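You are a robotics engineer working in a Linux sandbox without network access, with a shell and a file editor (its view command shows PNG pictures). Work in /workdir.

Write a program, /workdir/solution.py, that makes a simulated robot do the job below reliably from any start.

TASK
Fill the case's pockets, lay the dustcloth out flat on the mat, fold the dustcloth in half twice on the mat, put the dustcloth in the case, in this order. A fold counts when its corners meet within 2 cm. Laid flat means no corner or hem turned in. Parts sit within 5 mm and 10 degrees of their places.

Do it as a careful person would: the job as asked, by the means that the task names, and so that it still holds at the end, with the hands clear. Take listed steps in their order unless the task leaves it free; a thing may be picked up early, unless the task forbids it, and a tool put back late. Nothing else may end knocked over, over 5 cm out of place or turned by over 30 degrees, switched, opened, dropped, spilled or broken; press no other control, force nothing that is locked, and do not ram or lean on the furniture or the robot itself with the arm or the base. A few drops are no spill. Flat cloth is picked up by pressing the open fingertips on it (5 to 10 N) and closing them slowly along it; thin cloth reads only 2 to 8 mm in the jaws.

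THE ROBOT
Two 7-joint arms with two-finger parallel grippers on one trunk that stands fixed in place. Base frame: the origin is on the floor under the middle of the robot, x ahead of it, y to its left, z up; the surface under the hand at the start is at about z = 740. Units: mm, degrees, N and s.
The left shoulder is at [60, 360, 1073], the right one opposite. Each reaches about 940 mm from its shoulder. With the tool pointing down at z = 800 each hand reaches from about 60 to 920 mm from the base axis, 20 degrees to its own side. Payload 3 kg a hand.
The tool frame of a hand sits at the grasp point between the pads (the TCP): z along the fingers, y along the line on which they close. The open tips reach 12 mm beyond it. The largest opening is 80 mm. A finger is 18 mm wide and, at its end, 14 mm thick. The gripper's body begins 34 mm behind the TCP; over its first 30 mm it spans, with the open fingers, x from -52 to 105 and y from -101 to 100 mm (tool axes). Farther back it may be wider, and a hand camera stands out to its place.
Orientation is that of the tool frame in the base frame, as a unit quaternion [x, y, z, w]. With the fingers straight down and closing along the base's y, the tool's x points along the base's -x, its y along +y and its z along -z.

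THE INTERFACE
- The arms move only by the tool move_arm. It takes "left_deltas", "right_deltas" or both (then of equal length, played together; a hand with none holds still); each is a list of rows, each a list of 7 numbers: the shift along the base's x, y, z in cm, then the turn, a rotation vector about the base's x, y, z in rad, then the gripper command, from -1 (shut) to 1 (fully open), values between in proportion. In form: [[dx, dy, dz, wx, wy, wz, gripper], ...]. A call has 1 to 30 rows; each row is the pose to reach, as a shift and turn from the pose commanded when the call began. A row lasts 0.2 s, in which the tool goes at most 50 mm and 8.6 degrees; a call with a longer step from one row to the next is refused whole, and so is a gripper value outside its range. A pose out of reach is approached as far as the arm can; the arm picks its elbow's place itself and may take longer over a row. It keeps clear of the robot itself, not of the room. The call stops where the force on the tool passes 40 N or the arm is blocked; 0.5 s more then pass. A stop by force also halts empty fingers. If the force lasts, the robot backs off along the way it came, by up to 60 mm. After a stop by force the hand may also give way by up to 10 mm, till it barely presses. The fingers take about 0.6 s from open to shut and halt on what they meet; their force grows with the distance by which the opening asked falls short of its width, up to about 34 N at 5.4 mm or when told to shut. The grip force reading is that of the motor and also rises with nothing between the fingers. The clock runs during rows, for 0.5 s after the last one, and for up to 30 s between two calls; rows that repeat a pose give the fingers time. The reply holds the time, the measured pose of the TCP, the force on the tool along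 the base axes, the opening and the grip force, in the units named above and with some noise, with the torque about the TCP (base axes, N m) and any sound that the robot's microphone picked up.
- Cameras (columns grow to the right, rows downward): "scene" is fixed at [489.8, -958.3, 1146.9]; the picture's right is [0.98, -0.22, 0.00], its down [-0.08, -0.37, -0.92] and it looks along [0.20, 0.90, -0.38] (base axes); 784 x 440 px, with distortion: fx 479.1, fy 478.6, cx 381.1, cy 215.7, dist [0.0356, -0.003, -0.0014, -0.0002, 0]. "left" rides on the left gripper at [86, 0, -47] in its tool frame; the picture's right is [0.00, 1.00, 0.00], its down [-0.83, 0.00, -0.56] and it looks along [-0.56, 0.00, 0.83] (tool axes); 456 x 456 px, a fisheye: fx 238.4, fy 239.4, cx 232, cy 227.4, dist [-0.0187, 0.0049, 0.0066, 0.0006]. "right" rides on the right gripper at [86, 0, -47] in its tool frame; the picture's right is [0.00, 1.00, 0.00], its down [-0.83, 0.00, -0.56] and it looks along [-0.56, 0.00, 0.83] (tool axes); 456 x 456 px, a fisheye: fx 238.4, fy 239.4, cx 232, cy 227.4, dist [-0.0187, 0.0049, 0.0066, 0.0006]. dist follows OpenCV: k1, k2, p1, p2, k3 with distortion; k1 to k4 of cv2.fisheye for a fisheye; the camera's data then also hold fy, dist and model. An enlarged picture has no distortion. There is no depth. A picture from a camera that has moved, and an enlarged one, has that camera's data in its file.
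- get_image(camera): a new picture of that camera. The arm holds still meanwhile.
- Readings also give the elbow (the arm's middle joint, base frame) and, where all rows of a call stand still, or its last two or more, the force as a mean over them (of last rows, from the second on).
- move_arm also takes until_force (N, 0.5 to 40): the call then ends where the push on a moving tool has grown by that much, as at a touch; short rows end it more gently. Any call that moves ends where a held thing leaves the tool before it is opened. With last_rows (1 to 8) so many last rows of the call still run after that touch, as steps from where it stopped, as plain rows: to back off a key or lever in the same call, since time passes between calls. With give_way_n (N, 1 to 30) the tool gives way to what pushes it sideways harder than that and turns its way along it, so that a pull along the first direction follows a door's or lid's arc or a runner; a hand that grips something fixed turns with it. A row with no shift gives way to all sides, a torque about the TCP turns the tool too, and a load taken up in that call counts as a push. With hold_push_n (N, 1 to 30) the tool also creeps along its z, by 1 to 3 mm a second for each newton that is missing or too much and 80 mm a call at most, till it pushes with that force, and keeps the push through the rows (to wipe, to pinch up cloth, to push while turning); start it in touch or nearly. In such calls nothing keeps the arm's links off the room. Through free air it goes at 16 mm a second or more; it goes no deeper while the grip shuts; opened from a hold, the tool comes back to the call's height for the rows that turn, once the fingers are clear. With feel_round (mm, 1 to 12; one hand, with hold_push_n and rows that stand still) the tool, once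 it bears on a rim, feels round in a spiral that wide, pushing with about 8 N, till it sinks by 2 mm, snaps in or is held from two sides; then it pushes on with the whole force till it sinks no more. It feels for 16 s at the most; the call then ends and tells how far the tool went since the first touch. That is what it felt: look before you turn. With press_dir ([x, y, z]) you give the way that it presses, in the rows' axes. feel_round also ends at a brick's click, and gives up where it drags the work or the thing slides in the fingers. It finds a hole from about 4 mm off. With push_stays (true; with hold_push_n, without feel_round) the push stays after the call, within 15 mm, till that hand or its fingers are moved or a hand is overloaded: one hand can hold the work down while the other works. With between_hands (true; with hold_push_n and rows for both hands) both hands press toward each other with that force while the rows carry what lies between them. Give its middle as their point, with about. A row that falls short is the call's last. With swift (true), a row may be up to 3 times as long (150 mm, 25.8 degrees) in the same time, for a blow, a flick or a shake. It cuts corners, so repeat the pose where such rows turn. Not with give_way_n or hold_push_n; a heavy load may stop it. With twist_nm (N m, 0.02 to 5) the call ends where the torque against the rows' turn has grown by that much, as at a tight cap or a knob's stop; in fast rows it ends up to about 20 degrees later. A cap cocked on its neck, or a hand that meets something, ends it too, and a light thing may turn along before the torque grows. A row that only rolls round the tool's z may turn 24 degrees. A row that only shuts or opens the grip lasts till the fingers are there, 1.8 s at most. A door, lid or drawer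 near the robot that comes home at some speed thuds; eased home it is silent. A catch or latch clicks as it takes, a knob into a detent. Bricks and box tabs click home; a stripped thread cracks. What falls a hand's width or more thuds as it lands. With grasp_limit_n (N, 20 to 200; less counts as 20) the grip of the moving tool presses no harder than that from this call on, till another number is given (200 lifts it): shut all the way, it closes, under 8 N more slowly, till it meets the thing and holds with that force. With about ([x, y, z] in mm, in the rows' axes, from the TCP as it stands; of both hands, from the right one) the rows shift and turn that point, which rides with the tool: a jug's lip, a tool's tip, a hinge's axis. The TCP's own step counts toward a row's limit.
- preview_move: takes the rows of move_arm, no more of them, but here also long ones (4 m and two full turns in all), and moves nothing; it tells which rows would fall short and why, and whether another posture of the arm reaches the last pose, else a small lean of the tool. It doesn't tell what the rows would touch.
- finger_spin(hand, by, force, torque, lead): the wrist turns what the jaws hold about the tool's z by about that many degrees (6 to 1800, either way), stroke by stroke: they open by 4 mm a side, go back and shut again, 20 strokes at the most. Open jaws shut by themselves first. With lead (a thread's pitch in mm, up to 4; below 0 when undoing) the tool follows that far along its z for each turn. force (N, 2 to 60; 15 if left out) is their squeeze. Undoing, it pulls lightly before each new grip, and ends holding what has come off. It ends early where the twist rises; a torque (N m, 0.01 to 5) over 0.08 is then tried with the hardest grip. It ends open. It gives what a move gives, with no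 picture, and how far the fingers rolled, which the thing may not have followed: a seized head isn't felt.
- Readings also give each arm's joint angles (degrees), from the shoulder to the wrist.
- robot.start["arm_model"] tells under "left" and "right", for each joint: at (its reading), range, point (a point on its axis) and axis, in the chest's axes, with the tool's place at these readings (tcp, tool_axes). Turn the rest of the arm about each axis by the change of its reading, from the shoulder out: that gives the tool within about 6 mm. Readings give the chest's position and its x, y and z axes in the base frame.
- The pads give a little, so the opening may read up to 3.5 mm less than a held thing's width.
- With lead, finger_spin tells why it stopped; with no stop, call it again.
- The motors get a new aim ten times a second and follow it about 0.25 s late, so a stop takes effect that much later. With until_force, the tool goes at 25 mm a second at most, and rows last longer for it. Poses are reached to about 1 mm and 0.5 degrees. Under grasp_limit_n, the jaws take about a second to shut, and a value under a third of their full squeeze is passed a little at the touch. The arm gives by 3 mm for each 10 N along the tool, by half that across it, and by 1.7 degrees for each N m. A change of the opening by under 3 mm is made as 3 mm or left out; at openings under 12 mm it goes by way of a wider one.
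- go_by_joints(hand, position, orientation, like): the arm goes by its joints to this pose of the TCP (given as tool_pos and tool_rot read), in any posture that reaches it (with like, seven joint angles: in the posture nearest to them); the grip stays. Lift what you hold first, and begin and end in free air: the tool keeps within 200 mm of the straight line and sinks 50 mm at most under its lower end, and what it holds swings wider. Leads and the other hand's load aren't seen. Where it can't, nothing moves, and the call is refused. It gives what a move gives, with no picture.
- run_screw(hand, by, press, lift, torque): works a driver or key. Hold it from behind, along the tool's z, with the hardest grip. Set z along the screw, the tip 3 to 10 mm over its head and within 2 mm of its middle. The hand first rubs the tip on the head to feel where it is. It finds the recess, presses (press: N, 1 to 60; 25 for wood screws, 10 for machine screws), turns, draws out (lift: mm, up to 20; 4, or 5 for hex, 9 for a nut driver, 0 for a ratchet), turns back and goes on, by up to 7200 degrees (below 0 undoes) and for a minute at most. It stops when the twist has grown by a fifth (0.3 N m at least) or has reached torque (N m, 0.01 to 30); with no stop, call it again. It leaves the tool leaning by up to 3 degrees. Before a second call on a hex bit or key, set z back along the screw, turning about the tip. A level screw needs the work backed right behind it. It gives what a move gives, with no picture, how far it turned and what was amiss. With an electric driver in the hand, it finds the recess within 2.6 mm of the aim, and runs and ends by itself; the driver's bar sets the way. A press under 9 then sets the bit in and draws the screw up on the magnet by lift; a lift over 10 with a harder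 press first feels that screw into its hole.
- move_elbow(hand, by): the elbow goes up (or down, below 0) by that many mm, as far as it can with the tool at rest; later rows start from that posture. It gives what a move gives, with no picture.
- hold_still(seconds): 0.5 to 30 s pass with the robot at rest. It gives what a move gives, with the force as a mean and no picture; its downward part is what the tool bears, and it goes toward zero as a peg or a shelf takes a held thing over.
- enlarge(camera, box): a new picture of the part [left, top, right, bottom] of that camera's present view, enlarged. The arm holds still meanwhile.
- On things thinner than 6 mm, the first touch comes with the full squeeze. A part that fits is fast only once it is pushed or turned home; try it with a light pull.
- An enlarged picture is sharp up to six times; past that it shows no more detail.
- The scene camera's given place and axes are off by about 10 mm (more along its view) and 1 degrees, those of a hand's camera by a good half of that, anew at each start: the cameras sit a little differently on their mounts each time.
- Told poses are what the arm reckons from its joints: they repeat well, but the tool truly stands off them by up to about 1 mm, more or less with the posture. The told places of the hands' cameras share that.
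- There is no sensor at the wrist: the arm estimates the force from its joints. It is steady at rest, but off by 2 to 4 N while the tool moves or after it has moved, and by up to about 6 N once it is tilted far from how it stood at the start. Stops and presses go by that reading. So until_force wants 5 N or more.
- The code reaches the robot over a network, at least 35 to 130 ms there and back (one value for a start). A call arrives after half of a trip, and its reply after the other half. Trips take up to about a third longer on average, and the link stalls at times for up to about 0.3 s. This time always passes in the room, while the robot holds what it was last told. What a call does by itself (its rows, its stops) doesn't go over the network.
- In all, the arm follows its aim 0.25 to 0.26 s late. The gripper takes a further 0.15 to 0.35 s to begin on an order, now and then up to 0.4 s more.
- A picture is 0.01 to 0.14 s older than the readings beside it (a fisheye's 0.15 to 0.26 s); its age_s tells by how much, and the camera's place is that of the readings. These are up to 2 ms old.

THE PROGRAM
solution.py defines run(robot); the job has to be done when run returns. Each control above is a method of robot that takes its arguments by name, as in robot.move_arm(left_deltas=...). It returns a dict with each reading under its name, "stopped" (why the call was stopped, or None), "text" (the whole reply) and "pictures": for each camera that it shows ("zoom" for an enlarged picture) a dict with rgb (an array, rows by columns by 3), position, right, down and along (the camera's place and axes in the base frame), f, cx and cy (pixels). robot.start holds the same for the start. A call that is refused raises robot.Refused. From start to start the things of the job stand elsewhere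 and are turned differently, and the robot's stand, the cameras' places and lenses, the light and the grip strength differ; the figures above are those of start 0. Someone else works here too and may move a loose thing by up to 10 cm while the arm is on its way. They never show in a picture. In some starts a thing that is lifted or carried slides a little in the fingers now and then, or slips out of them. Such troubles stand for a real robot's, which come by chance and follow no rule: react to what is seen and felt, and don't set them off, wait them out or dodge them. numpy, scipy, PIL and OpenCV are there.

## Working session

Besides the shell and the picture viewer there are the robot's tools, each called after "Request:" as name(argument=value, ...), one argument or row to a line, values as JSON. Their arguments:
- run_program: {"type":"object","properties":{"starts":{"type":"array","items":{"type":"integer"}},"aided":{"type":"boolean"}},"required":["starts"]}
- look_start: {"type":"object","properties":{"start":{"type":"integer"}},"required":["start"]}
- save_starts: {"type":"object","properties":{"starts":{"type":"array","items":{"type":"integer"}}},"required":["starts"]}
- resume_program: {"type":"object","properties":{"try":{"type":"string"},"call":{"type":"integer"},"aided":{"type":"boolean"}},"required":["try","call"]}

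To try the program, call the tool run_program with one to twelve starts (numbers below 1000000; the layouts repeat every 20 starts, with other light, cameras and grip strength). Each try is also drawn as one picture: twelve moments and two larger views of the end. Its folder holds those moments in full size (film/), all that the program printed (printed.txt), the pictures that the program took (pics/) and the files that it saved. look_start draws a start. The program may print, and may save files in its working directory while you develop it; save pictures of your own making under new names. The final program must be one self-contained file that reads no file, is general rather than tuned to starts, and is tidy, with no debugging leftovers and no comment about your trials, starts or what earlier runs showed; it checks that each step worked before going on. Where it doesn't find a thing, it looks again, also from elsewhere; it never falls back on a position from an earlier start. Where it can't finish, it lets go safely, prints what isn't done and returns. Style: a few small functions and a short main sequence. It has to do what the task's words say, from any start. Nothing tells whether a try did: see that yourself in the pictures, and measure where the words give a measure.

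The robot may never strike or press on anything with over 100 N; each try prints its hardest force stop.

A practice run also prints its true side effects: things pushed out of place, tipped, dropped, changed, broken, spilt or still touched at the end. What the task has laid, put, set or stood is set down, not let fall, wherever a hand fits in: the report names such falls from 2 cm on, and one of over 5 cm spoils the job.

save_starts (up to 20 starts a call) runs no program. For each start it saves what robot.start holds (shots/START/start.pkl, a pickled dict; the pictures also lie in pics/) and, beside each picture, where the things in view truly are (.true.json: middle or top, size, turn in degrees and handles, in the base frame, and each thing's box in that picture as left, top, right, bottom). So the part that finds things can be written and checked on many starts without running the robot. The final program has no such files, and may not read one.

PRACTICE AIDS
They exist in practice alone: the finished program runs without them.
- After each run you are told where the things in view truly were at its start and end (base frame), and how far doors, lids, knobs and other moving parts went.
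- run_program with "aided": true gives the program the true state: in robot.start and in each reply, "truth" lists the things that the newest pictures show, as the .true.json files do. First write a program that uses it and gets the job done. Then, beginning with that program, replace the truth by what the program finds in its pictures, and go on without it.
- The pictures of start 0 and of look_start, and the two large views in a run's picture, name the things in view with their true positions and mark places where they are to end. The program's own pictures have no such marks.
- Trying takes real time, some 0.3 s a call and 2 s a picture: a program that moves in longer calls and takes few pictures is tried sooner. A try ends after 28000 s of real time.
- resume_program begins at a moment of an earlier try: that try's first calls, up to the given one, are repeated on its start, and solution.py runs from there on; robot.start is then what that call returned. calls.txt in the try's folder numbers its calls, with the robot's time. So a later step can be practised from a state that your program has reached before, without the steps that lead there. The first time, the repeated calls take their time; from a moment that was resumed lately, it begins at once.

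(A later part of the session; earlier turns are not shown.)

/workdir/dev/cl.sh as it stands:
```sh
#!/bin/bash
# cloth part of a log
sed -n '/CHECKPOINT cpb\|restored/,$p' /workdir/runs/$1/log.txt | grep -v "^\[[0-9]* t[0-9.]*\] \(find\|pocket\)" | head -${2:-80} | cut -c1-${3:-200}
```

Request:
run_program(
  starts=[0,1,2,3,4,5,11,12],
  aided=true,
)

```text
start 0: the program ran to its end; ended at 641 s after 319 calls; force stops 0; side effects: none; picture: runs/113_start0/film.png
truly, at the start (base frame, mm): grease pot middle [825.0, -180.0, 763.0], turned -66.0 degrees; thread lock bottle middle [665.0, -59.0, 782.0], turned 81.0 degrees; tape roll middle [706.0, 16.0, 754.0], turned 122.0 degrees; wax stick middle [729.0, -178.0, 773.0], turned 35.0 degrees; bit box middle [864.0, -99.0, 756.0], turned 4.0 degrees; short screwdriver middle [653.0, -189.0, 756.0], turned -157.0 degrees; dustcloth middle [688.0, 324.0, 758.0], its own corners [[596.0, 329.0, 741.0], [684.0, 242.0, 741.0], [751.0, 237.0, 741.0], [733.0, 454.0, 741.0]], 28% lying open; mat top [745.0, -50.0, 742.0], turned -90.0 degrees; case top [676.0, -410.0, 744.0], turned -90.0 degrees; blue kit case middle [750.0, -410.0, 763.0], turned -90.0 degrees
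truly, at the end (base frame, mm): grease pot middle [888.0, -326.0, 793.0], turned -115.0 degrees; thread lock bottle middle [895.0, -399.0, 812.0], turned 57.0 degrees; tape roll middle [814.0, -334.0, 784.0], turned 82.0 degrees; wax stick middle [813.0, -405.0, 803.0], turned 10.0 degrees; bit box middle [813.0, -483.0, 786.0], turned -90.0 degrees; short screwdriver middle [891.0, -480.0, 794.0], turned 140.0 degrees; dustcloth middle [677.0, -432.0, 748.0], its own corners [[594.0, -358.0, 745.0], [596.0, -358.0, 746.0], [599.0, -357.0, 749.0], [592.0, -373.0, 751.0]], 25% lying open; mat top [745.0, -50.0, 742.0], turned -90.0 degrees; case top [676.0, -410.0, 744.0], turned -90.0 degrees; blue kit case middle [750.0, -410.0, 763.0], turned -90.0 degrees

start 1: the program crashed; ended at 1102 s after 493 calls; force stops 0; side effects: dust cloth is still touched; picture: runs/113_start1/film.png
truly, at the start (base frame, mm): grease pot middle [800.0, -145.0, 763.0], turned 154.0 degrees; thread lock bottle middle [725.0, -9.0, 782.0], turned 126.0 degrees; tape roll middle [704.0, 90.0, 754.0], turned -142.0 degrees; wax stick middle [707.0, -184.0, 773.0], turned 174.0 degrees; bit box middle [843.0, -47.0, 756.0], turned 106.0 degrees; short screwdriver middle [674.0, -93.0, 756.0], turned -121.0 degrees; dustcloth middle [698.0, 334.0, 760.0], its own corners [[600.0, 328.0, 741.0], [695.0, 259.0, 741.0], [737.0, 260.0, 741.0], [759.0, 448.0, 741.0]], 27% lying open; mat top [745.0, -50.0, 742.0], turned -90.0 degrees; case top [676.0, -410.0, 744.0], turned -90.0 degrees
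truly, at the end (base frame, mm): grease pot middle [888.0, -325.0, 793.0], turned 128.0 degrees; thread lock bottle middle [895.0, -398.0, 812.0], turned 93.0 degrees; tape roll middle [815.0, -332.0, 784.0], turned 164.0 degrees; wax stick middle [814.0, -404.0, 803.0], turned 149.0 degrees; bit box middle [813.0, -481.0, 786.0], turned 90.0 degrees; short screwdriver middle [893.0, -481.0, 794.0], turned 135.0 degrees; dustcloth middle [682.0, -11.0, 773.0], its own corners [[802.0, 73.0, 743.0], [796.0, 75.0, 745.0], [631.0, 66.0, 875.0], [632.0, 68.0, 867.0]], 31% lying open; mat top [745.0, -50.0, 742.0], turned -90.0 degrees; case top [676.0, -410.0, 744.0], turned -90.0 degrees; blue kit case middle [750.0, -410.0, 763.0], turned -90.0 degrees
dev limit

start 2: the program ran to its end; ended at 1111 s after 517 calls; force stops 1, the hardest at 40 N; side effects: none; picture: runs/113_start2/film.png
truly, at the start (base frame, mm): grease pot middle [569.0, -9.0, 763.0], turned -73.0 degrees; thread lock bottle middle [814.0, -138.0, 782.0], turned 134.0 degrees; tape roll middle [686.0, 84.0, 754.0], turned 114.0 degrees; wax stick middle [644.0, -12.0, 773.0], turned -165.0 degrees; bit box middle [802.0, 19.0, 756.0], turned 44.0 degrees; short screwdriver middle [641.0, -147.0, 756.0], turned -140.0 degrees; dustcloth middle [740.0, 330.0, 760.0], its own corners [[664.0, 384.0, 742.0], [701.0, 263.0, 742.0], [727.0, 242.0, 749.0], [851.0, 407.0, 741.0]], 25% lying open; mat top [745.0, -50.0, 742.0], turned -90.0 degrees; case top [676.0, -410.0, 744.0], turned -90.0 degrees; blue kit case middle [750.0, -410.0, 763.0], turned -90.0 degrees
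truly, at the end (base frame, mm): grease pot middle [887.0, -412.0, 793.0], turned -114.0 degrees; thread lock bottle middle [892.0, -484.0, 812.0], turned -164.0 degrees; tape roll middle [812.0, -417.0, 784.0], turned 68.0 degrees; wax stick middle [811.0, -488.0, 803.0], turned 149.0 degrees; bit box middle [810.0, -567.0, 786.0], turned -91.0 degrees; short screwdriver middle [888.0, -567.0, 794.0], turned 129.0 degrees; dustcloth middle [676.0, -54.0, 743.0], its own corners [[825.0, -232.0, 748.0], [819.0, 120.0, 743.0], [528.0, 120.0, 740.0], [529.0, -230.0, 745.0]], 100% lying open; mat top [745.0, -50.0, 742.0], turned -90.0 degrees; case top [674.0, -493.0, 744.0], turned -91.0 degrees; blue kit case middle [748.0, -494.0, 763.0], turned -91.0 degrees
Not done: the dustcloth is not folded and in the case (a pose was out of reach).

start 3: the program ran to its end; ended at 732 s after 358 calls; force stops 0; side effects: none; picture: runs/113_start3/film.png
truly, at the start (base frame, mm): grease pot middle [860.0, -196.0, 763.0], turned -108.0 degrees; thread lock bottle middle [654.0, 113.0, 782.0], turned -171.0 degrees; tape roll middle [772.0, -125.0, 754.0], turned -140.0 degrees; wax stick middle [701.0, -183.0, 773.0], turned -90.0 degrees; bit box middle [622.0, 34.0, 756.0], turned 163.0 degrees; short screwdriver middle [733.0, 13.0, 756.0], turned 178.0 degrees; dustcloth middle [698.0, 352.0, 761.0], its own corners [[609.0, 356.0, 741.0], [687.0, 277.0, 742.0], [727.0, 260.0, 741.0], [761.0, 471.0, 742.0]], 24% lying open; mat top [745.0, -50.0, 742.0], turned -90.0 degrees; case top [676.0, -410.0, 744.0], turned -90.0 degrees; blue kit case middle [750.0, -410.0, 763.0], turned -90.0 degrees
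truly, at the end (base frame, mm): grease pot middle [889.0, -326.0, 793.0], turned -134.0 degrees; thread lock bottle middle [895.0, -399.0, 812.0], turned 148.0 degrees; tape roll middle [814.0, -333.0, 784.0], turned -165.0 degrees; wax stick middle [814.0, -405.0, 803.0], turned -110.0 degrees; bit box middle [815.0, -484.0, 786.0], turned 90.0 degrees; short screwdriver middle [893.0, -481.0, 794.0], turned 136.0 degrees; dustcloth middle [679.0, -435.0, 747.0], its own corners [[597.0, -360.0, 745.0], [599.0, -361.0, 746.0], [599.0, -360.0, 753.0], [593.0, -375.0, 748.0]], 26% lying open; mat top [745.0, -50.0, 742.0], turned -90.0 degrees; case top [677.0, -412.0, 744.0], turned -90.0 degrees; blue kit case middle [751.0, -411.0, 763.0], turned -90.0 degrees

start 4: the program ran to its end; ended at 725 s after 352 calls; force stops 0; side effects: none; picture: runs/113_start4/film.png
truly, at the start (base frame, mm): grease pot middle [625.0, 47.0, 763.0], turned 94.0 degrees; thread lock bottle middle [718.0, 119.0, 782.0], turned 86.0 degrees; tape roll middle [808.0, -160.0, 754.0], turned -58.0 degrees; wax stick middle [802.0, 55.0, 773.0], turned -166.0 degrees; bit box middle [664.0, -173.0, 756.0], turned 96.0 degrees; short screwdriver middle [761.0, -34.0, 756.0], turned -142.0 degrees; dustcloth middle [804.0, 258.0, 764.0], its own corners [[733.0, 298.0, 741.0], [778.0, 188.0, 740.0], [819.0, 167.0, 741.0], [877.0, 369.0, 743.0]], 24% lying open; mat top [745.0, -50.0, 742.0], turned -90.0 degrees; case top [676.0, -410.0, 744.0], turned -90.0 degrees
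truly, at the end (base frame, mm): grease pot middle [888.0, -325.0, 793.0], turned 49.0 degrees; thread lock bottle middle [893.0, -399.0, 812.0], turned 56.0 degrees; tape roll middle [813.0, -332.0, 784.0], turned -88.0 degrees; wax stick middle [814.0, -405.0, 803.0], turned 144.0 degrees; bit box middle [814.0, -482.0, 786.0], turned 90.0 degrees; short screwdriver middle [891.0, -481.0, 794.0], turned 140.0 degrees; dustcloth middle [678.0, -431.0, 747.0], its own corners [[596.0, -360.0, 745.0], [595.0, -358.0, 745.0], [595.0, -359.0, 746.0], [592.0, -377.0, 749.0]], 25% lying open; mat top [745.0, -50.0, 742.0], turned -90.0 degrees; case top [676.0, -410.0, 744.0], turned -90.0 degrees; blue kit case middle [750.0, -410.0, 763.0], turned -90.0 degrees

start 5: the program ran to its end; ended at 691 s after 351 calls; force stops 0; side effects: none; picture: runs/113_start5/film.png
truly, at the start (base frame, mm): grease pot middle [825.0, -181.0, 763.0], turned 37.0 degrees; thread lock bottle middle [814.0, -59.0, 782.0], turned 137.0 degrees; tape roll middle [739.0, -116.0, 754.0], turned -124.0 degrees; wax stick middle [650.0, 56.0, 773.0], turned -39.0 degrees; bit box middle [764.0, 38.0, 756.0], turned 165.0 degrees; short screwdriver middle [652.0, -92.0, 756.0], turned -166.0 degrees; dustcloth middle [678.0, 293.0, 761.0], its own corners [[592.0, 311.0, 741.0], [665.0, 205.0, 741.0], [695.0, 200.0, 741.0], [727.0, 407.0, 763.0]], 22% lying open; mat top [745.0, -50.0, 742.0], turned -90.0 degrees; case top [676.0, -410.0, 744.0], turned -90.0 degrees
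truly, at the end (base frame, mm): grease pot middle [888.0, -326.0, 793.0], turned 0.0 degrees; thread lock bottle middle [894.0, -397.0, 812.0], turned 115.0 degrees; tape roll middle [812.0, -330.0, 784.0], turned -143.0 degrees; wax stick middle [812.0, -402.0, 803.0], turned -99.0 degrees; bit box middle [809.0, -479.0, 786.0], turned 89.0 degrees; short screwdriver middle [889.0, -479.0, 794.0], turned 145.0 degrees; dustcloth middle [676.0, -58.0, 743.0], its own corners [[823.0, -235.0, 748.0], [823.0, 121.0, 743.0], [531.0, 114.0, 748.0], [531.0, -234.0, 748.0]], 100% lying open; mat top [745.0, -50.0, 742.0], turned -90.0 degrees; case top [674.0, -406.0, 744.0], turned -91.0 degrees; blue kit case middle [748.0, -407.0, 763.0], turned -91.0 degrees
Not done: the dustcloth is not folded and in the case (the dustcloth is not folded and in the case).

start 11: the program ran to its end; ended at 1025 s after 476 calls; force stops 0; side effects: none; picture: runs/113_start11/film.png
truly, at the start (base frame, mm): grease pot middle [776.0, 33.0, 763.0], turned 27.0 degrees; thread lock bottle middle [861.0, 14.0, 782.0], turned -142.0 degrees; tape roll middle [741.0, 109.0, 754.0], turned -172.0 degrees; wax stick middle [812.0, 191.0, 773.0], turned 12.0 degrees; bit box middle [784.0, -101.0, 756.0], turned 19.0 degrees; short screwdriver middle [687.0, 9.0, 756.0], turned -172.0 degrees; dustcloth middle [796.0, 403.0, 764.0], its own corners [[728.0, 447.0, 741.0], [775.0, 338.0, 742.0], [814.0, 303.0, 741.0], [883.0, 503.0, 743.0]], 24% lying open; mat top [745.0, 50.0, 742.0], turned -90.0 degrees; case top [676.0, -310.0, 744.0], turned -90.0 degrees; blue kit case middle [750.0, -310.0, 763.0], turned -90.0 degrees
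truly, at the end (base frame, mm): grease pot middle [887.0, -226.0, 793.0], turned 27.0 degrees; thread lock bottle middle [895.0, -299.0, 812.0], turned -176.0 degrees; tape roll middle [814.0, -234.0, 784.0], turned 179.0 degrees; wax stick middle [814.0, -305.0, 803.0], turned -19.0 degrees; bit box middle [813.0, -384.0, 786.0], turned -90.0 degrees; short screwdriver middle [891.0, -381.0, 794.0], turned 150.0 degrees; dustcloth middle [681.0, -332.0, 749.0], its own corners [[773.0, -292.0, 764.0], [770.0, -290.0, 759.0], [773.0, -258.0, 745.0], [759.0, -268.0, 747.0]], 26% lying open; mat top [745.0, 50.0, 742.0], turned -90.0 degrees; case top [676.0, -310.0, 744.0], turned -90.0 degrees; blue kit case middle [750.0, -310.0, 763.0], turned -90.0 degrees

start 12: the program crashed; ended at 1072 s after 486 calls; force stops 0; side effects: dust cloth is still touched; picture: runs/113_start12/film.png
truly, at the start (base frame, mm): grease pot middle [727.0, 166.0, 763.0], turned -126.0 degrees; thread lock bottle middle [637.0, -39.0, 782.0], turned -123.0 degrees; tape roll middle [849.0, 38.0, 754.0], turned -93.0 degrees; wax stick middle [774.0, -89.0, 773.0], turned -175.0 degrees; bit box middle [755.0, -14.0, 756.0], turned -149.0 degrees; short screwdriver middle [621.0, 51.0, 756.0], turned -164.0 degrees; dustcloth middle [701.0, 410.0, 762.0], its own corners [[626.0, 455.0, 741.0], [653.0, 343.0, 741.0], [681.0, 325.0, 741.0], [818.0, 493.0, 744.0]], 23% lying open; mat top [745.0, 50.0, 742.0], turned -90.0 degrees; case top [676.0, -310.0, 744.0], turned -90.0 degrees; blue kit case middle [750.0, -310.0, 763.0], turned -90.0 degrees
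truly, at the end (base frame, mm): grease pot middle [889.0, -225.0, 793.0], turned -177.0 degrees; thread lock bottle middle [895.0, -298.0, 812.0], turned -116.0 degrees; tape roll middle [815.0, -231.0, 784.0], turned 15.0 degrees; wax stick middle [813.0, -304.0, 803.0], turned 140.0 degrees; bit box middle [814.0, -382.0, 786.0], turned -90.0 degrees; short screwdriver middle [892.0, -380.0, 794.0], turned 155.0 degrees; dustcloth middle [669.0, 61.0, 745.0], its own corners [[816.0, -101.0, 745.0], [815.0, 221.0, 743.0], [522.0, 218.0, 741.0], [520.0, -96.0, 744.0]], 91% lying open; mat top [745.0, 50.0, 742.0], turned -90.0 degrees; case top [676.0, -310.0, 744.0], turned -90.0 degrees; leaflet middle [1083.0, -51.0, 873.0], turned -83.0 degrees; blue kit case middle [750.0, -310.0, 763.0], turned -90.0 degrees
dev limit
```

```bash
cd /workdir; for r in 0 3 4; do echo == $r; dev/cl.sh 113_start$r 200 200 | grep -v "elbow\|touch\|shut\|press\|slid \|tail\|hem "; done
```

```text
== 0
[176 t277.8] CHECKPOINT cpb 176
[181 t286.9] cloth [703.4 332.5 743. ] 29 ([[596, 329, 741], [684, 242, 741], [751, 237, 741], [733, 454, 741]], 0.28, [124, 180, 185, 67, 218, 218])
[181 t286.9] flat? 264.8 [584.1 394.1 743. ] -76.8 305.0
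[182 t288.9] grasp ('left', array([ 757.,  269., -100.,    0.]))
[197 t332.0] cloth [669.1  98.9 743. ] 43 ([[681, -94, 743], [700, 73, 759], [670, 346, 774], [660, 71, 767]], 0.41, [169, 441, 168, 275, 41, 275])
[197 t332.0] grasp ('right', array([679., -62., -90.,   0.]))
[205 t357.1] stretch 382.6 448.9 2.2 2.2
[214 t373.5] cloth [642.2 -17.2 743. ] 52 ([[544, -244, 744], [777, 0, 743], [582, 218, 745], [764, -63, 744]], 0.52, [337, 464, 285, 292, 64, 335])
[214 t373.5] flat? 221.6 [575.8   4.1 743. ] 42.3 58.6
[214 t373.5] grasp ('left', array([746.,  16.,  43.,   0.])) ('right', array([ 561., -214., -138.,    0.]))
   [stop] 218 stopped in row 7 (left hand): the held thing left the tool; the comman [1.2, 0.2, 0.5] [-0.9, -1.4, -0.2]
[226 t418.8] stretch 294.6 312.9 2.2 3.1
[232 t432.6] cloth [725.1 -21.9 743. ] 87 ([[869, -213, 745], [854, 131, 743], [590, 154, 744], [614, -198, 743]], 0.85, [344, 461, 255, 265, 407, 353])
[232 t432.6] flat? 36.6 [726.6 -27.2 743. ] -2.6 -6.2
[232 t432.6] grasp ('left', array([619., 141.,  87.,   0.])) ('right', array([ 642., -181.,  -83.,    0.]))
[240 t459.4] stretch 324.0 332.4 2.2 2.2
[246 t473.7] cloth [630.9 -36.4 743. ] 71 ([[736, -215, 747], [738, 132, 743], [529, 142, 655], [528, -205, 652]], 0.72, [347, 423, 229, 227, 407, 347])
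[246 t473.7] slide [ 735.   131.   732.8 -216. ] [ 873.5  145.   873.5 -205. ] [ 0. 22.] [-40.  22.]
[254 t492.2] cloth [717. -27. 743.] 102 ([[875, -203, 745], [866, 147, 743], [572, 148, 743], [577, -204, 743]], 1.0, [350, 464, 298, 294, 455, 352])
[254 t492.2] flat? 6.6 [717.4 -27.8 743. ] 1.0 -7.0
[255 t494.0] CHECKPOINT cpflat 255
[255 t494.0] slide [ 568.   144.7  573.9 -205.2] [ 522.  115.  522. -235.] [ 0. 22.] [-20.  22.]
[263 t509.2] cloth [674.7 -52.5 743. ] 102 ([[827, -230, 744], [821, 126, 743], [527, 119, 741], [530, -232, 741]], 1.0, [356, 460, 297, 294, 461, 351])
[263 t509.2] at edge? 5.3 [674.6 -52.6 743. ] 1.1 [668.5 -60.    0. ]
[272 t531.1] span 275.6 2.2 2.0
[278 t547.2] CHECKPOINT cpstrip 278
[283 t553.0] cloth [659.3 -16.3 743. ] 50 ([[804, 73, 743], [802, 72, 744], [510, 67, 732], [513, 69, 726]], 0.5, [2, 294, 292, 292, 290, 7])
[283 t553.0] strip 801.8 [  72. -107.] [  73. -105.]
[288 t569.5] hooked 2.2 2.2
[293 t583.1] CHECKPOINT cppacket 293
[301 t596.8] cloth [724.9 -15.8 743. ] 26 ([[801, 72, 743], [800, 70, 744], [804, 66, 747], [798, 70, 751]], 0.27, [2, 8, 9, 6, 7, 8])
[301 t596.8] packet 3.5 [724.9 -16.3 743. ] -0.1 [5.1 5.7] 12.5
[314 t631.7] cloth [ 676.2 -432.4  743. ] 26 ([[594, -358, 745], [596, -358, 746], [599, -357, 749], [592, -373, 751]], 0.25, [2, 6, 16, 4, 16, 18])
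[314 t631.7] packet 6.3 [ 676.4 -433.   743. ] 87.3 [8.4 6.3] 18.6
[314 t631.7] in bay [ -2. -19.]
real 809 cpu 46
== 3
[215 t364.9] CHECKPOINT cpb 215
[220 t374.0] cloth [708.3 358.4 743. ] 25 ([[609, 356, 741], [687, 277, 742], [727, 260, 741], [761, 471, 742]], 0.24, [111, 152, 191, 43, 208, 214])
[220 t374.0] flat? 289.2 [839.8 308.7 743. ] 32.5 313.7
[221 t376.2] grasp ('left', array([725., 292., -89.,   0.]))
[236 t420.3] cloth [680.1 116.9 743. ] 51 ([[733, -78, 743], [615, 82, 752], [658, 350, 791], [637, 76, 743]], 0.47, [199, 437, 181, 274, 25, 279])
[236 t420.3] grasp ('right', array([727., -46., -80.,   0.]))
[244 t446.2] stretch 370.9 425.5 2.4 2.0
[253 t463.1] cloth [645.2 -22.5 743. ] 42 ([[590, -266, 767], [776, 10, 743], [602, 199, 752], [738, -46, 744]], 0.43, [334, 465, 266, 257, 68, 280])
[253 t463.1] flat? 246.6 [556.2 -35.8 743. ] -37.3 41.8
[253 t463.1] grasp ('left', array([743.,  20.,  53.,   0.])) ('right', array([ 588., -247.,  -97.,    0.]))
[264 t500.3] stretch 307.1 323.1 2.2 2.2
[270 t515.1] cloth [721.5 -11.4 743. ] 90 ([[855, -206, 760], [854, 140, 743], [593, 173, 742], [593, -176, 743]], 0.88, [346, 461, 264, 263, 410, 349])
[270 t515.1] flat? 25.7 [725.  -13.3 743. ] -4.3 12.5
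[270 t515.1] grasp ('left', array([624., 160.,  87.,   0.])) ('right', array([ 623., -163.,  -87.,    0.]))
[278 t539.4] stretch 323.3 331.3 2.2 2.0
[284 t554.1] cloth [632.8 -37.8 743. ] 72 ([[737, -218, 746], [739, 132, 743], [530, 139, 659], [530, -204, 656]], 0.74, [350, 422, 226, 225, 405, 343])
[284 t554.1] slide [ 738.   131.   735.1 -218.9] [ 876.5  145.   876.5 -205. ] [ 0. 22.] [-40.  22.]
[292 t572.7] cloth [720.3 -26.6 743. ] 101 ([[877, -203, 747], [867, 147, 743], [573, 148, 743], [579, -204, 743]], 1.0, [350, 464, 298, 294, 454, 352])
[292 t572.7] flat? 6.8 [720.7 -27.6 743. ] 1.0 -6.0
[293 t574.7] CHECKPOINT cpflat 293
[293 t574.7] slide [ 571.2  144.8  577.2 -205.1] [ 523.5  115.   523.5 -235. ] [ 0. 22.] [-20.  22.]
[301 t590.2] cloth [677.4 -51.2 743. ] 102 ([[827, -230, 748], [823, 125, 743], [528, 121, 741], [531, -231, 741]], 1.0, [355, 461, 296, 295, 460, 352])
[301 t590.2] at edge? 6.3 [677.4 -51.6 743. ] 0.8 [670. -60.   0.]
[310 t617.6] span 275.5 2.0 2.2
[316 t633.8] CHECKPOINT cpstrip 316
[321 t639.7] cloth [660.  -16.8 743. ] 50 ([[803, 72, 743], [799, 72, 744], [511, 66, 732], [510, 67, 730]], 0.51, [4, 292, 293, 288, 289, 2])
[321 t639.7] strip 803.0 [  71. -107.] [  73.6 -105. ]
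[326 t656.4] hooked 2.2 2.2
[331 t670.8] CHECKPOINT cppacket 331
[340 t685.6] cloth [728.5 -14.4 743. ] 27 ([[802, 71, 743], [802, 69, 744], [807, 68, 751], [800, 72, 750]], 0.27, [2, 10, 7, 9, 7, 8])
[340 t685.6] packet 4.8 [728.7 -15.1 743. ] 0.0 [8.  7.1] 18.5
[353 t721.4] cloth [ 679.5 -434.5  743. ] 26 ([[597, -360, 745], [599, -361, 746], [599, -360, 753], [593, -375, 748]], 0.26, [2, 8, 16, 7, 15, 17])
[353 t721.4] packet 6.4 [ 679.9 -434.7  743. ] 87.9 [7.5 8.1] 18.4
[353 t721.4] in bay [  2.8 -20.8]
real 925 cpu 57
== 4
[178 t284.1] CHECKPOINT cpb 178
[183 t293.1] cloth [826.7 265.8 743. ] 24 ([[733, 298, 741], [778, 188, 740], [819, 167, 741], [877, 369, 743]], 0.24, [119, 157, 161, 46, 206, 210])
[183 t293.1] flat? 304.1 [938.6 174.8 743. ] 18.5 208.0
[184 t295.2] grasp ('left', array([872., 338.,  59.,  24.]))
[201 t345.6] cloth [654.7 141.8 743. ] 34 ([[666, 68, 743], [665, -30, 743], [721, 121, 753], [644, 333, 751]], 0.31, [98, 77, 266, 161, 364, 226])
[203 t352.5] grasp ('left', array([ 663.,    2., -111.,    0.]))
   [stop] 207 stopped in row 7 (left hand): the held thing left the tool; the comman [0.2, 0.0, 1.5] [2.2, -0.2, 0.3]
   [stop] 209 stopped in row 4 (left hand): the held thing left the tool; the comman [-0.3, -1.2, -1.8] [1.9, -0.3, 0.8]
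   [stop] 212 stopped in row 7 (left hand): the held thing left the tool; the comman [0.0, 0.2, 1.9] [1.6, -0.7, -0.4]
[223 t404.3] cloth [689.7 112.1 743. ] 43 ([[658, 31, 744], [668, 344, 794], [624, 94, 765], [707, -68, 748]], 0.4, [317, 75, 111, 255, 416, 183])
[223 t404.3] grasp ('right', array([705., -36., -87.,   0.]))
   [stop] 227 stopped in row 6 (right hand): the held thing left the tool; the comma [-0.9, 0.9, -0.5] [2.3, -1.6, 0.6]
   [stop] 232 stopped in row 13 (right hand): the held thing left the tool; the comm [-0.4, -0.2, -0.8] [2.2, -3.0, 2.0]
[237 t443.1] stretch 352.3 407.8 2.0 2.0
[246 t459.8] cloth [639.2 -49.3 743. ] 50 ([[770, -84, 752], [592, 186, 762], [761, -13, 743], [584, -253, 753]], 0.48, [324, 72, 251, 262, 439, 298])
[246 t459.8] flat? 228.9 [570.2 -22.9 743. ] 42.8 38.8
[246 t459.8] grasp ('left', array([589., 168.,  97.,   0.])) ('right', array([740., -94., -50.,   0.]))
[257 t493.5] stretch 302.6 345.3 1.7 2.0
[263 t507.1] cloth [732.9 -36.2 743. ] 95 ([[858, -212, 745], [890, 131, 755], [605, 136, 750], [589, -217, 743]], 0.92, [345, 430, 269, 285, 460, 353])
[263 t507.1] flat? 27.7 [737.8 -38.8 743. ] -0.7 -18.3
[263 t507.1] grasp ('left', array([633., 127.,  86.,   0.])) ('right', array([ 620., -205.,  -92.,    0.]))
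   [stop] 267 stopped in row 8 (right hand): the held thing left the tool; the comma [0.0, 1.1, 1.6] [-0.5, -2.2, 0.8]
[272 t533.4] stretch 331.3 338.3 2.0 2.0
[278 t547.8] cloth [632.8 -26.6 743. ] 72 ([[737, -203, 745], [737, 150, 746], [527, 143, 655], [528, -205, 652]], 0.73, [353, 415, 229, 229, 423, 348])
[278 t547.8] slide [ 735.   151.8  734.3 -202.7] [ 876.5  145.   876.5 -205. ] [ 0. 22.] [-20.  22.]
[286 t567.2] cloth [722.8 -32.2 743. ] 102 ([[877, -203, 746], [874, 142, 744], [580, 140, 747], [581, -213, 743]], 0.99, [345, 454, 296, 294, 460, 353])
[286 t567.2] flat? 7.4 [723.1 -32.  743. ] 0.4 -10.0
[287 t569.2] CHECKPOINT cpflat 287
[287 t569.2] slide [ 575.5  142.   577.7 -208. ] [ 522.5  115.   522.5 -235. ] [ 0. 22.] [-20.  22.]
[295 t583.9] cloth [675.4 -54.6 743. ] 103 ([[825, -228, 746], [821, 124, 745], [527, 114, 743], [531, -238, 741]], 1.0, [352, 454, 294, 294, 464, 352])
[295 t583.9] at edge? 6.3 [675.3 -55.  743. ] 0.9 [669. -60.   0.]
[304 t610.4] span 277.2 2.0 1.7
[310 t626.6] CHECKPOINT cpstrip 310
[315 t632.5] cloth [659.5 -13.1 743. ] 49 ([[801, 73, 743], [800, 74, 744], [510, 69, 728], [512, 69, 723]], 0.5, [2, 291, 290, 290, 289, 5])
[315 t632.5] strip 801.0 [  74. -105.] [  77. -100.]
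[320 t648.9] hooked 2.6 2.0
[325 t662.4] CHECKPOINT cppacket 325
[334 t678.1] cloth [726.5 -10.9 743. ] 27 ([[799, 71, 743], [803, 71, 743], [806, 71, 743], [795, 74, 748]], 0.26, [4, 7, 7, 3, 10, 12])
[334 t678.1] packet 4.8 [726.2 -11.6 743. ] -0.5 [8.3 5.5] 18.0
[347 t714.6] cloth [ 679.2 -432.1  743. ] 26 ([[596, -360, 745], [595, -358, 745], [595, -359, 746], [592, -377, 749]], 0.25, [2, 2, 18, 1, 20, 18])
[347 t714.6] packet 8.6 [ 679.6 -431.8  743. ] -89.4 [8.1 7.1] 18.6
[347 t714.6] in bay [ -1. -18.]
real 979 cpu 51
```

```bash
cd /workdir && for r in 1 2 5; do echo == $r; dev/cl.sh 113_start$r 300 190 | grep -v "elbow\|touch\|shut\|press\|slid \|tail\|hem \|grasp"; done
```

```text
== 1
[185 t292.3] CHECKPOINT cpb 185
[190 t301.4] cloth [704.7 339.2 743. ] 28 ([[600, 328, 741], [695, 259, 741], [737, 260, 741], [759, 448, 741]], 0.27, [117, 153, 199, 42, 200, 189])
[190 t301.4] flat? 265.1 [659.5 476.1 743. ] -29.0 303.0
[206 t351.4] cloth [679.7 113.5 743. ] 40 ([[737, -72, 743], [665, 82, 743], [671, 341, 774], [642, 50, 743]], 0.37, [170, 419, 155, 261, 39, 294])
[214 t379.1] stretch 367.8 406.6 2.4 2.4
[223 t395.5] cloth [658.4 -17.2 743. ] 51 ([[574, -252, 751], [791, 8, 743], [597, 201, 751], [776, -48, 743]], 0.51, [339, 454, 287, 274, 58, 307])
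[223 t395.5] flat? 223.4 [587.1 -34.5 743. ] -45.4 41.2
[234 t434.1] stretch 296.5 311.6 2.1 2.4
[240 t447.9] cloth [729.8 -15.9 743. ] 85 ([[893, -192, 760], [854, 125, 743], [595, 156, 749], [626, -184, 754]], 0.83, [320, 458, 267, 261, 384, 341])
[240 t447.9] flat? 29.5 [737.3 -18.4 743. ] 0.4 -2.4
   [stop] 244 stopped in row 10 (left hand): the held thing left the tool; the comma [-0.2, 0.3, 0.8] [-2.1, 0.2, 0.8]
[249 t477.2] stretch 320.8 334.3 2.1 2.1
[255 t491.7] cloth [629.3 -42.8 743. ] 68 ([[722, -227, 748], [737, 117, 743], [527, 141, 656], [516, -189, 652]], 0.7, [344, 427, 230, 229, 388, 330])
[255 t491.7] slide [ 737.   116.   722.7 -230.3] [ 876.5  145.   876.5 -205. ] [ 0. 22.] [-40.  34.]
[263 t509.7] cloth [719.8 -24.7 743. ] 102 ([[870, -202, 747], [869, 147, 743], [574, 154, 745], [586, -188, 753]], 0.98, [349, 463, 284, 295, 439, 342])
[263 t509.7] flat? 9.9 [719.8 -25.9 743. ] -0.0 -4.8
[275 t542.8] stretch 330.3 332.7 1.8 1.8
[281 t557.3] cloth [630.2 -37.7 743. ] 70 ([[721, -223, 748], [737, 130, 743], [528, 145, 655], [517, -188, 652]], 0.72, [353, 426, 228, 227, 397, 333])
[281 t557.3] slide [ 738.   128.   721.7 -226.3] [ 876.5  145.   876.5 -205. ] [ 0. 22.] [-40.  22.]
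[289 t575.5] cloth [721.2 -25.9 743. ] 102 ([[874, -201, 746], [868, 146, 743], [574, 152, 743], [591, -190, 753]], 0.98, [347, 463, 283, 294, 436, 343])
[289 t575.5] flat? 10.9 [721.2 -26.9 743. ] 0.3 -6.7
[297 t602.2] stretch 327.7 330.9 2.4 2.1
[303 t617.3] cloth [631.2 -38.8 743. ] 70 ([[721, -224, 748], [737, 130, 743], [527, 143, 656], [516, -187, 652]], 0.72, [354, 425, 229, 228, 397, 330])
[303 t617.3] slide [ 738.   127.   722.  -225.8] [ 876.5  145.   876.5 -205. ] [ 0. 22.] [-40.  22.]
[311 t635.2] cloth [720.6 -26.4 743. ] 102 ([[871, -202, 748], [868, 148, 743], [572, 151, 744], [588, -190, 753]], 1.0, [350, 463, 283, 296, 439, 341])
[311 t635.2] flat? 9.7 [720.4 -27.5 743. ] 0.5 -7.0
   [stop] 315 stopped in row 13 (right hand): the held thing left the tool; the comm [0.3, 1.4, 1.9] [-0.9, -0.5, 2.1]
[324 t673.6] stretch 328.6 331.3 1.8 2.1
[330 t688.2] cloth [631.1 -37.9 743. ] 70 ([[721, -223, 748], [738, 132, 743], [526, 143, 654], [516, -188, 652]], 0.73, [355, 425, 229, 230, 400, 331])
[330 t688.2] slide [ 737.6  130.4  722.  -224.9] [ 876.5  145.   876.5 -205. ] [ 0. 22.] [-40.  22.]
[338 t706.2] cloth [722.4 -27.4 743. ] 102 ([[875, -202, 748], [869, 146, 743], [574, 149, 744], [592, -193, 753]], 0.99, [348, 462, 283, 295, 438, 343])
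[338 t706.2] flat? 9.7 [722.4 -28.3 743. ] 0.5 -8.0
[346 t738.0] stretch 329.0 330.9 2.1 2.1
[352 t752.2] cloth [631.4 -38.9 743. ] 70 ([[721, -222, 749], [738, 130, 743], [528, 142, 655], [516, -189, 653]], 0.72, [352, 423, 229, 228, 399, 331])
[352 t752.2] slide [ 738.   128.   721.5 -226.5] [ 876.5  145.   876.5 -205. ] [ 0. 22.] [-40.  22.]
[360 t770.4] cloth [720.8 -26.4 743. ] 102 ([[873, -201, 748], [868, 146, 743], [573, 150, 743], [590, -191, 753]], 0.99, [347, 462, 283, 295, 437, 342])
[360 t770.4] flat? 10.0 [720.9 -27.3 743. ] 0.4 -7.0
[368 t794.2] stretch 332.8 333.8 1.8 1.8
[374 t808.7] cloth [631.3 -37.4 743. ] 71 ([[722, -222, 748], [738, 133, 743], [528, 144, 655], [515, -188, 653]], 0.73, [355, 425, 230, 228, 401, 332])
[374 t808.7] slide [ 738.   131.   721.6 -224.4] [ 876.5  145.   876.5 -205. ] [ 0. 22.] [-40.  22.]
[382 t826.6] cloth [722.2 -26.6 743. ] 101 ([[875, -201, 747], [869, 146, 743], [574, 150, 744], [591, -192, 753]], 0.99, [347, 462, 284, 295, 438, 343])
[382 t826.6] flat? 10.2 [722.2 -27.5 743. ] 0.5 -8.4
[390 t853.5] stretch 328.2 329.5 2.1 2.1
[396 t868.0] cloth [631.3 -40.7 743. ] 70 ([[722, -224, 749], [737, 130, 743], [529, 137, 654], [515, -192, 653]], 0.72, [354, 420, 230, 226, 401, 329])
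[396 t868.0] slide [ 736.6  128.4  722.5 -227.5] [ 876.5  145.   876.5 -205. ] [ 0. 22.] [-40.  22.]
[404 t885.9] cloth [721.4 -26.9 743. ] 102 ([[873, -201, 749], [869, 145, 743], [575, 150, 743], [590, -191, 753]], 0.99, [346, 460, 283, 294, 437, 341])
[404 t885.9] flat? 9.2 [721.5 -27.5 743. ] 0.0 -7.7
[412 t908.5] stretch 326.6 328.9 1.8 1.8
[418 t923.1] cloth [631.1 -38.4 743. ] 71 ([[722, -223, 749], [737, 132, 743], [529, 142, 653], [514, -190, 654]], 0.73, [355, 424, 231, 227, 402, 332])
[418 t923.1] slide [ 736.6  130.4  722.8 -225.2] [ 876.5  145.   876.5 -205. ] [ 0. 22.] [-40.  22.]
[426 t941.2] cloth [721.  -26.9 743. ] 102 ([[871, -202, 749], [869, 145, 743], [575, 151, 744], [588, -190, 753]], 0.99, [347, 461, 283, 294, 437, 341])
[426 t941.2] flat? 9.1 [721.1 -27.6 743. ] -0.0 -6.5
[434 t968.0] stretch 329.7 331.1 2.1 2.1
[440 t982.7] cloth [631.5 -37.5 743. ] 71 ([[722, -221, 749], [737, 132, 743], [527, 143, 654], [516, -188, 653]], 0.72, [353, 424, 230, 228, 399, 331])
[440 t982.7] slide [ 738.   130.   722.  -223.8] [ 876.5  145.   876.5 -205. ] [ 0. 22.] [-40.  22.]
[448 t1000.8] cloth [721.1 -26.5 743. ] 103 ([[870, -203, 749], [869, 147, 743], [574, 152, 744], [587, -190, 753]], 0.99, [350, 462, 283, 295, 440, 342])
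[448 t1000.8] flat? 8.8 [721.2 -27.4 743. ] 0.0 -6.5
[449 t1002.8] CHECKPOINT cpflat 449
[449 t1002.8] slide [ 574.5  147.5  574.8 -202.5] [ 524.5  115.   524.5 -235. ] [ 0. 22.] [-20.  22.]
[458 t1019.1] cloth [680.5 -50.4 743. ] 103 ([[827, -227, 748], [823, 129, 743], [529, 123, 741], [537, -227, 747]], 0.99, [356, 460, 290, 294, 457, 350])
[458 t1019.1] at edge? 6.4 [680.3 -51.  743. ] 0.9 [671. -60.   0.]
[458 t1019.1] slide [ 531.1  121.6  536.7 -228.3] [ 524.5  115.   524.5 -235. ] [ 0. 22.] [ 0. 22.]
[466 t1034.9] cloth [671.9 -57.5 743. ] 103 ([[815, -236, 749], [817, 120, 743], [523, 118, 741], [525, -231, 747]], 0.98, [356, 459, 290, 294, 457, 349])
[466 t1034.9] at edge? 5.7 [671.7 -58.2 743. ] -0.1 [671. -60.   0.]
[475 t1058.5] span 273.8 1.8 1.8
[481 t1074.5] CHECKPOINT cpstrip 481
[486 t1080.5] cloth [661.2 -15.3 743. ] 50 ([[802, 73, 743], [800, 73, 744], [509, 72, 731], [521, 67, 724]], 0.51, [2, 293, 282, 291, 280, 15])
[486 t1080.5] strip 804.0 [  73. -106.] [  74. -105.]
[491 t1097.9] hooked 2.4 3.1
real 1401 cpu 60
== 2
[339 t635.7] CHECKPOINT cpb 339
[344 t644.6] cloth [754.6 331.7 743. ] 26 ([[664, 384, 742], [701, 263, 742], [727, 242, 749], [851, 407, 741]], 0.25, [127, 156, 188, 34, 208, 207])
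[344 t644.6] flat? 285.6 [876.2 248.6 743. ] 17.7 264.0
[358 t692.0] cloth [668.6 140.  743. ] 31 ([[661, 356, 760], [672, 57, 743], [676, -56, 750], [738, 159, 743]], 0.3, [300, 412, 212, 113, 121, 224])
[374 t735.3] cloth [684.8 121.7 743. ] 36 ([[699, -75, 744], [647, 110, 742], [657, 342, 785], [622, 63, 743]], 0.35, [192, 421, 158, 236, 53, 284])
[382 t760.5] stretch 368.2 431.8 2.3 2.5
[391 t777.2] cloth [629.8 -47.4 743. ] 41 ([[571, -274, 741], [740, -7, 743], [627, 187, 755], [733, -74, 743]], 0.41, [316, 465, 257, 225, 67, 282])
[391 t777.2] flat? 252.3 [544.6 -14.2 743. ] 47.2 28.9
[402 t814.4] stretch 266.7 285.1 2.1 3.0
[408 t828.3] cloth [770.5  40.3 743. ] 48 ([[843, -204, 743], [862, 110, 742], [591, 164, 745], [859, 67, 743]], 0.49, [315, 446, 271, 276, 43, 285])
[408 t828.3] flat? 235.6 [719.4 -21.4 743. ] -7.8 3.6
[419 t862.1] stretch 302.2 324.9 1.8 2.3
[425 t875.6] cloth [784.3  52.3 743. ] 43 ([[841, -201, 743], [820, 131, 745], [640, 186, 741], [820, 61, 744]], 0.42, [333, 436, 263, 188, 70, 219])
[425 t875.6] flat? 235.4 [737.   -7.2 743. ] -16.8 23.3
   [stop] 434 stopped in row 8 (left hand): the force on the tool passed its limit a [0.1, 2.9, 1.5] [0.7, 2.7, -0.7] [665.9, 155.0, 753.8] [325.0, 272.9, 1243.0] [17.9, 44.0, 0.8, 104.0, -1
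[444 t925.4] cloth [665.6 123.4 743. ] 34 ([[605, -90, 753], [680, 114, 760], [680, 356, 772], [729, 49, 743]], 0.34, [217, 453, 187, 242, 83, 312])
[452 t954.7] stretch 381.6 428.5 2.8 2.8
[462 t971.9] cloth [645.9 -18.7 743. ] 48 ([[594, -272, 743], [757, 6, 743], [582, 195, 741], [754, -54, 743]], 0.48, [322, 467, 270, 258, 60, 303])
[462 t971.9] flat? 230.6 [574.  -39.6 743. ] -42.5 31.6
[473 t1007.5] stretch 287.9 302.1 2.3 2.8
[479 t1021.1] cloth [740.4  -2.5 743. ] 84 ([[868, -206, 743], [866, 114, 743], [610, 177, 741], [625, -170, 750]], 0.82, [320, 462, 246, 264, 373, 347])
[479 t1021.1] flat? 52.2 [735.5 -13.9 743. ] -6.9 14.3
[487 t1047.8] stretch 319.3 333.3 2.3 2.3
[493 t1062.2] cloth [631.2 -38.2 743. ] 70 ([[736, -215, 751], [732, 122, 743], [536, 139, 655], [517, -202, 657]], 0.73, [337, 418, 239, 216, 398, 342])
[493 t1062.2] slide [ 730.3  121.7  734.1 -219.9] [ 876.5  145.   876.5 -205. ] [ 0. 22.] [ 0. 22.]
[501 t1081.4] cloth [725.6 -20.4 743. ] 101 ([[875, -201, 747], [863, 140, 743], [583, 158, 743], [580, -190, 748]], 0.99, [341, 463, 295, 281, 435, 348])
[501 t1081.4] flat? 8.4 [726.  -20.9 743. ] -1.0 -0.2
[502 t1083.2] CHECKPOINT cpflat 502
[502 t1083.2] slide [ 582.7  156.7  576.4 -193.3] [ 523.5  115.   523.5 -235. ] [ 0. 22.] [-0. 22.]
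   [text] 507 ['right hand..t 5, 6 at its end (1 is at the shoulder); short by 18.0 mm and 1.0 degrees)']
[507 t1095.5] mishap a pose was out of reach
   [text] 510 ['right hand..nt 5, 6 at its end (1 is at the shoulder); short by 7.0 mm and 0.0 degrees)']
   [text] 511 ['right hand..t 5, 6 at its end (1 is at the shoulder); short by 18.0 mm and 6.0 degrees)']
   [text] 512 ['right hand..t 5, 6 at its end (1 is at the shoulder); short by 32.0 mm and 1.0 degrees)']
   [text] 515 ['right hand..nt 5, 6 at its end (1 is at the shoulder); short by 7.0 mm and 0.0 degrees)']
   [text] 516 ['right hand..t 5, 6 at its end (1 is at the shoulder); short by 18.0 mm and 6.0 degrees)']
   [text] 517 ['right hand..t 5, 6 at its end (1 is at the shoulder); short by 18.0 mm and 6.0 degrees)']
real 1300 cpu 77
== 5
[178 t293.8] CHECKPOINT cpb 178
[183 t302.5] cloth [676.6 290.4 743. ] 23 ([[592, 311, 741], [665, 205, 741], [695, 200, 741], [727, 407, 763]], 0.22, [129, 151, 167, 30, 212, 211])
[183 t302.5] flat? 289.8 [824.4 294.6 743. ] -51.2 256.0
[197 t345.2] cloth [658.5 128.1 743. ] 44 ([[659, 355, 741], [662, 97, 743], [668, -61, 746], [692, 150, 743]], 0.4, [258, 416, 208, 158, 61, 212])
[212 t385.9] cloth [678.3 117.9 743. ] 31 ([[697, -59, 743], [680, 104, 765], [669, 310, 792], [719, 73, 743]], 0.31, [165, 373, 134, 208, 54, 247])
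[220 t413.5] stretch 348.7 447.2 2.3 2.1
[229 t430.0] cloth [646.5 -24.6 743. ] 50 ([[539, -238, 749], [771, 11, 744], [608, 208, 743], [768, -67, 743]], 0.5, [340, 451, 286, 256, 78, 318])
[229 t430.0] flat? 231.1 [569.7 -38.3 743. ] -53.6 46.8
[240 t462.9] stretch 294.5 309.7 2.1 2.3
[246 t476.4] cloth [741.6 -24.  743. ] 88 ([[883, -205, 754], [881, 129, 743], [595, 143, 750], [636, -197, 759]], 0.85, [334, 452, 247, 286, 408, 343])
[246 t476.4] flat? 28.6 [744.9 -26.5 743. ] 2.0 -14.6
[254 t502.2] stretch 325.2 334.1 2.1 2.2
[260 t516.8] cloth [633.9 -35.2 743. ] 70 ([[736, -210, 752], [730, 141, 744], [518, 140, 656], [519, -194, 655]], 0.72, [351, 423, 238, 230, 406, 334])
[260 t516.8] slide [ 729.8  141.   735.1 -213.9] [ 876.5  145.   876.5 -205. ] [ 0. 22.] [-40.  22.]
[268 t534.7] cloth [720.2 -24.  743. ] 101 ([[868, -203, 748], [875, 144, 744], [582, 156, 750], [575, -193, 751]], 0.98, [347, 459, 293, 293, 451, 349])
[268 t534.7] flat? 6.8 [720.7 -24.6 743. ] -1.3 -1.2
[269 t536.5] CHECKPOINT cpflat 269
[269 t536.5] slide [ 578.2  153.6  570.3 -196.3] [ 525.5  115.   525.5 -235. ] [ 0. 22.] [-20.  22.]
[277 t551.2] cloth [681.2 -50.9 743. ] 102 ([[828, -227, 748], [825, 129, 744], [533, 118, 749], [535, -229, 746]], 0.99, [356, 454, 293, 292, 461, 347])
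[277 t551.2] at edge? 5.3 [681.1 -51.1 743. ] 1.0 [672. -60.   0.]
[277 t551.2] slide [ 531.5  121.2  537.8 -228.7] [ 525.5  115.   525.5 -235. ] [ 0. 22.] [ 0. 22.]
[286 t568.3] cloth [673.  -56.9 743. ] 102 ([[817, -234, 748], [819, 121, 743], [527, 114, 749], [524, -232, 748]], 0.98, [355, 453, 293, 292, 460, 346])
[286 t568.3] at edge? 4.5 [673. -57. 743.] 0.2 [672. -60.   0.]
   [text] 288 ['left hand ..(row 3: the arm would meet the other arm; short by 20.0 mm and 0.0 degrees)']
[288 t574.1] mishap a pose was out of reach
   [text] 290 ['left hand ..(row 1: the arm would meet the other arm; short by 26.0 mm and 0.0 degrees)']
[296 t586.3] cloth [672.7 -56.7 743. ] 102 ([[817, -234, 748], [819, 121, 743], [527, 114, 749], [524, -232, 748]], 0.98, [355, 453, 293, 292, 460, 346])
[296 t586.3] flat? 4.5 [672.7 -56.8 743. ] 0.1 41.0
[296 t586.3] slide [ 818.8  118.6  819.6 -231.4] [ 876.5  145.   876.5 -205. ] [ 0. 22.] [-40.  34.]
[304 t602.0] cloth [724.1 -34.6 743. ] 102 ([[873, -209, 748], [871, 144, 743], [580, 136, 752], [579, -212, 750]], 1.0, [353, 453, 294, 291, 460, 348])
[304 t602.0] flat? 5.7 [724.3 -34.7 743. ] 0.6 -10.7
[305 t603.9] CHECKPOINT cpflat 305
[305 t603.9] slide [ 576.1  138.9  579.5 -211.1] [ 525.5  115.   525.5 -235. ] [ 0. 22.] [-20.  22.]
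[313 t618.5] cloth [679.3 -59.5 743. ] 102 ([[823, -238, 748], [826, 118, 744], [532, 115, 747], [530, -234, 748]], 1.0, [356, 457, 293, 294, 460, 349])
[313 t618.5] at edge? 5.0 [679.5 -59.5 743. ] -0.2 [672. -60.   0.]
   [text] 315 ['left hand ..(row 3: the arm would meet the other arm; short by 18.0 mm and 0.0 degrees)']
[315 t623.9] mishap a pose was out of reach
   [text] 317 ['left hand ..(row 1: the arm would meet the other arm; short by 26.0 mm and 0.0 degrees)']
[323 t636.4] cloth [679.2 -59.  743. ] 102 ([[823, -238, 748], [826, 118, 744], [532, 115, 747], [530, -234, 748]], 1.0, [356, 457, 293, 294, 460, 349])
[323 t636.4] flat? 4.9 [679.3 -59.  743. ] -0.2 34.7
[323 t636.4] slide [ 826.5  115.4  825.1 -234.5] [ 876.5  145.   876.5 -205. ] [ 0. 22.] [-40.  34.]
[331 t652.2] cloth [724.6 -35.8 743. ] 102 ([[873, -210, 749], [870, 144, 743], [578, 136, 750], [580, -213, 751]], 1.0, [354, 455, 293, 292, 460, 349])
[331 t652.2] flat? 5.6 [724.9 -35.5 743. ] 0.4 -11.2
[332 t654.0] CHECKPOINT cpflat 332
[332 t654.0] slide [ 577.   138.4  579.8 -211.6] [ 525.5  115.   525.5 -235. ] [ 0. 22.] [-20.  22.]
[340 t668.5] cloth [678.5 -58.4 743. ] 102 ([[823, -235, 748], [823, 121, 743], [531, 114, 748], [531, -234, 748]], 1.0, [356, 455, 292, 292, 460, 348])
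[340 t668.5] at edge? 4.0 [678.6 -58.4 743. ] 0.2 [672. -60.   0.]
   [text] 342 ['left hand ..(row 3: the arm would meet the other arm; short by 16.0 mm and 0.0 degrees)']
[342 t674.2] mishap a pose was out of reach
   [text] 344 ['left hand ..(row 1: the arm would meet the other arm; short by 27.0 mm and 0.0 degrees)']
real 794 cpu 51
```

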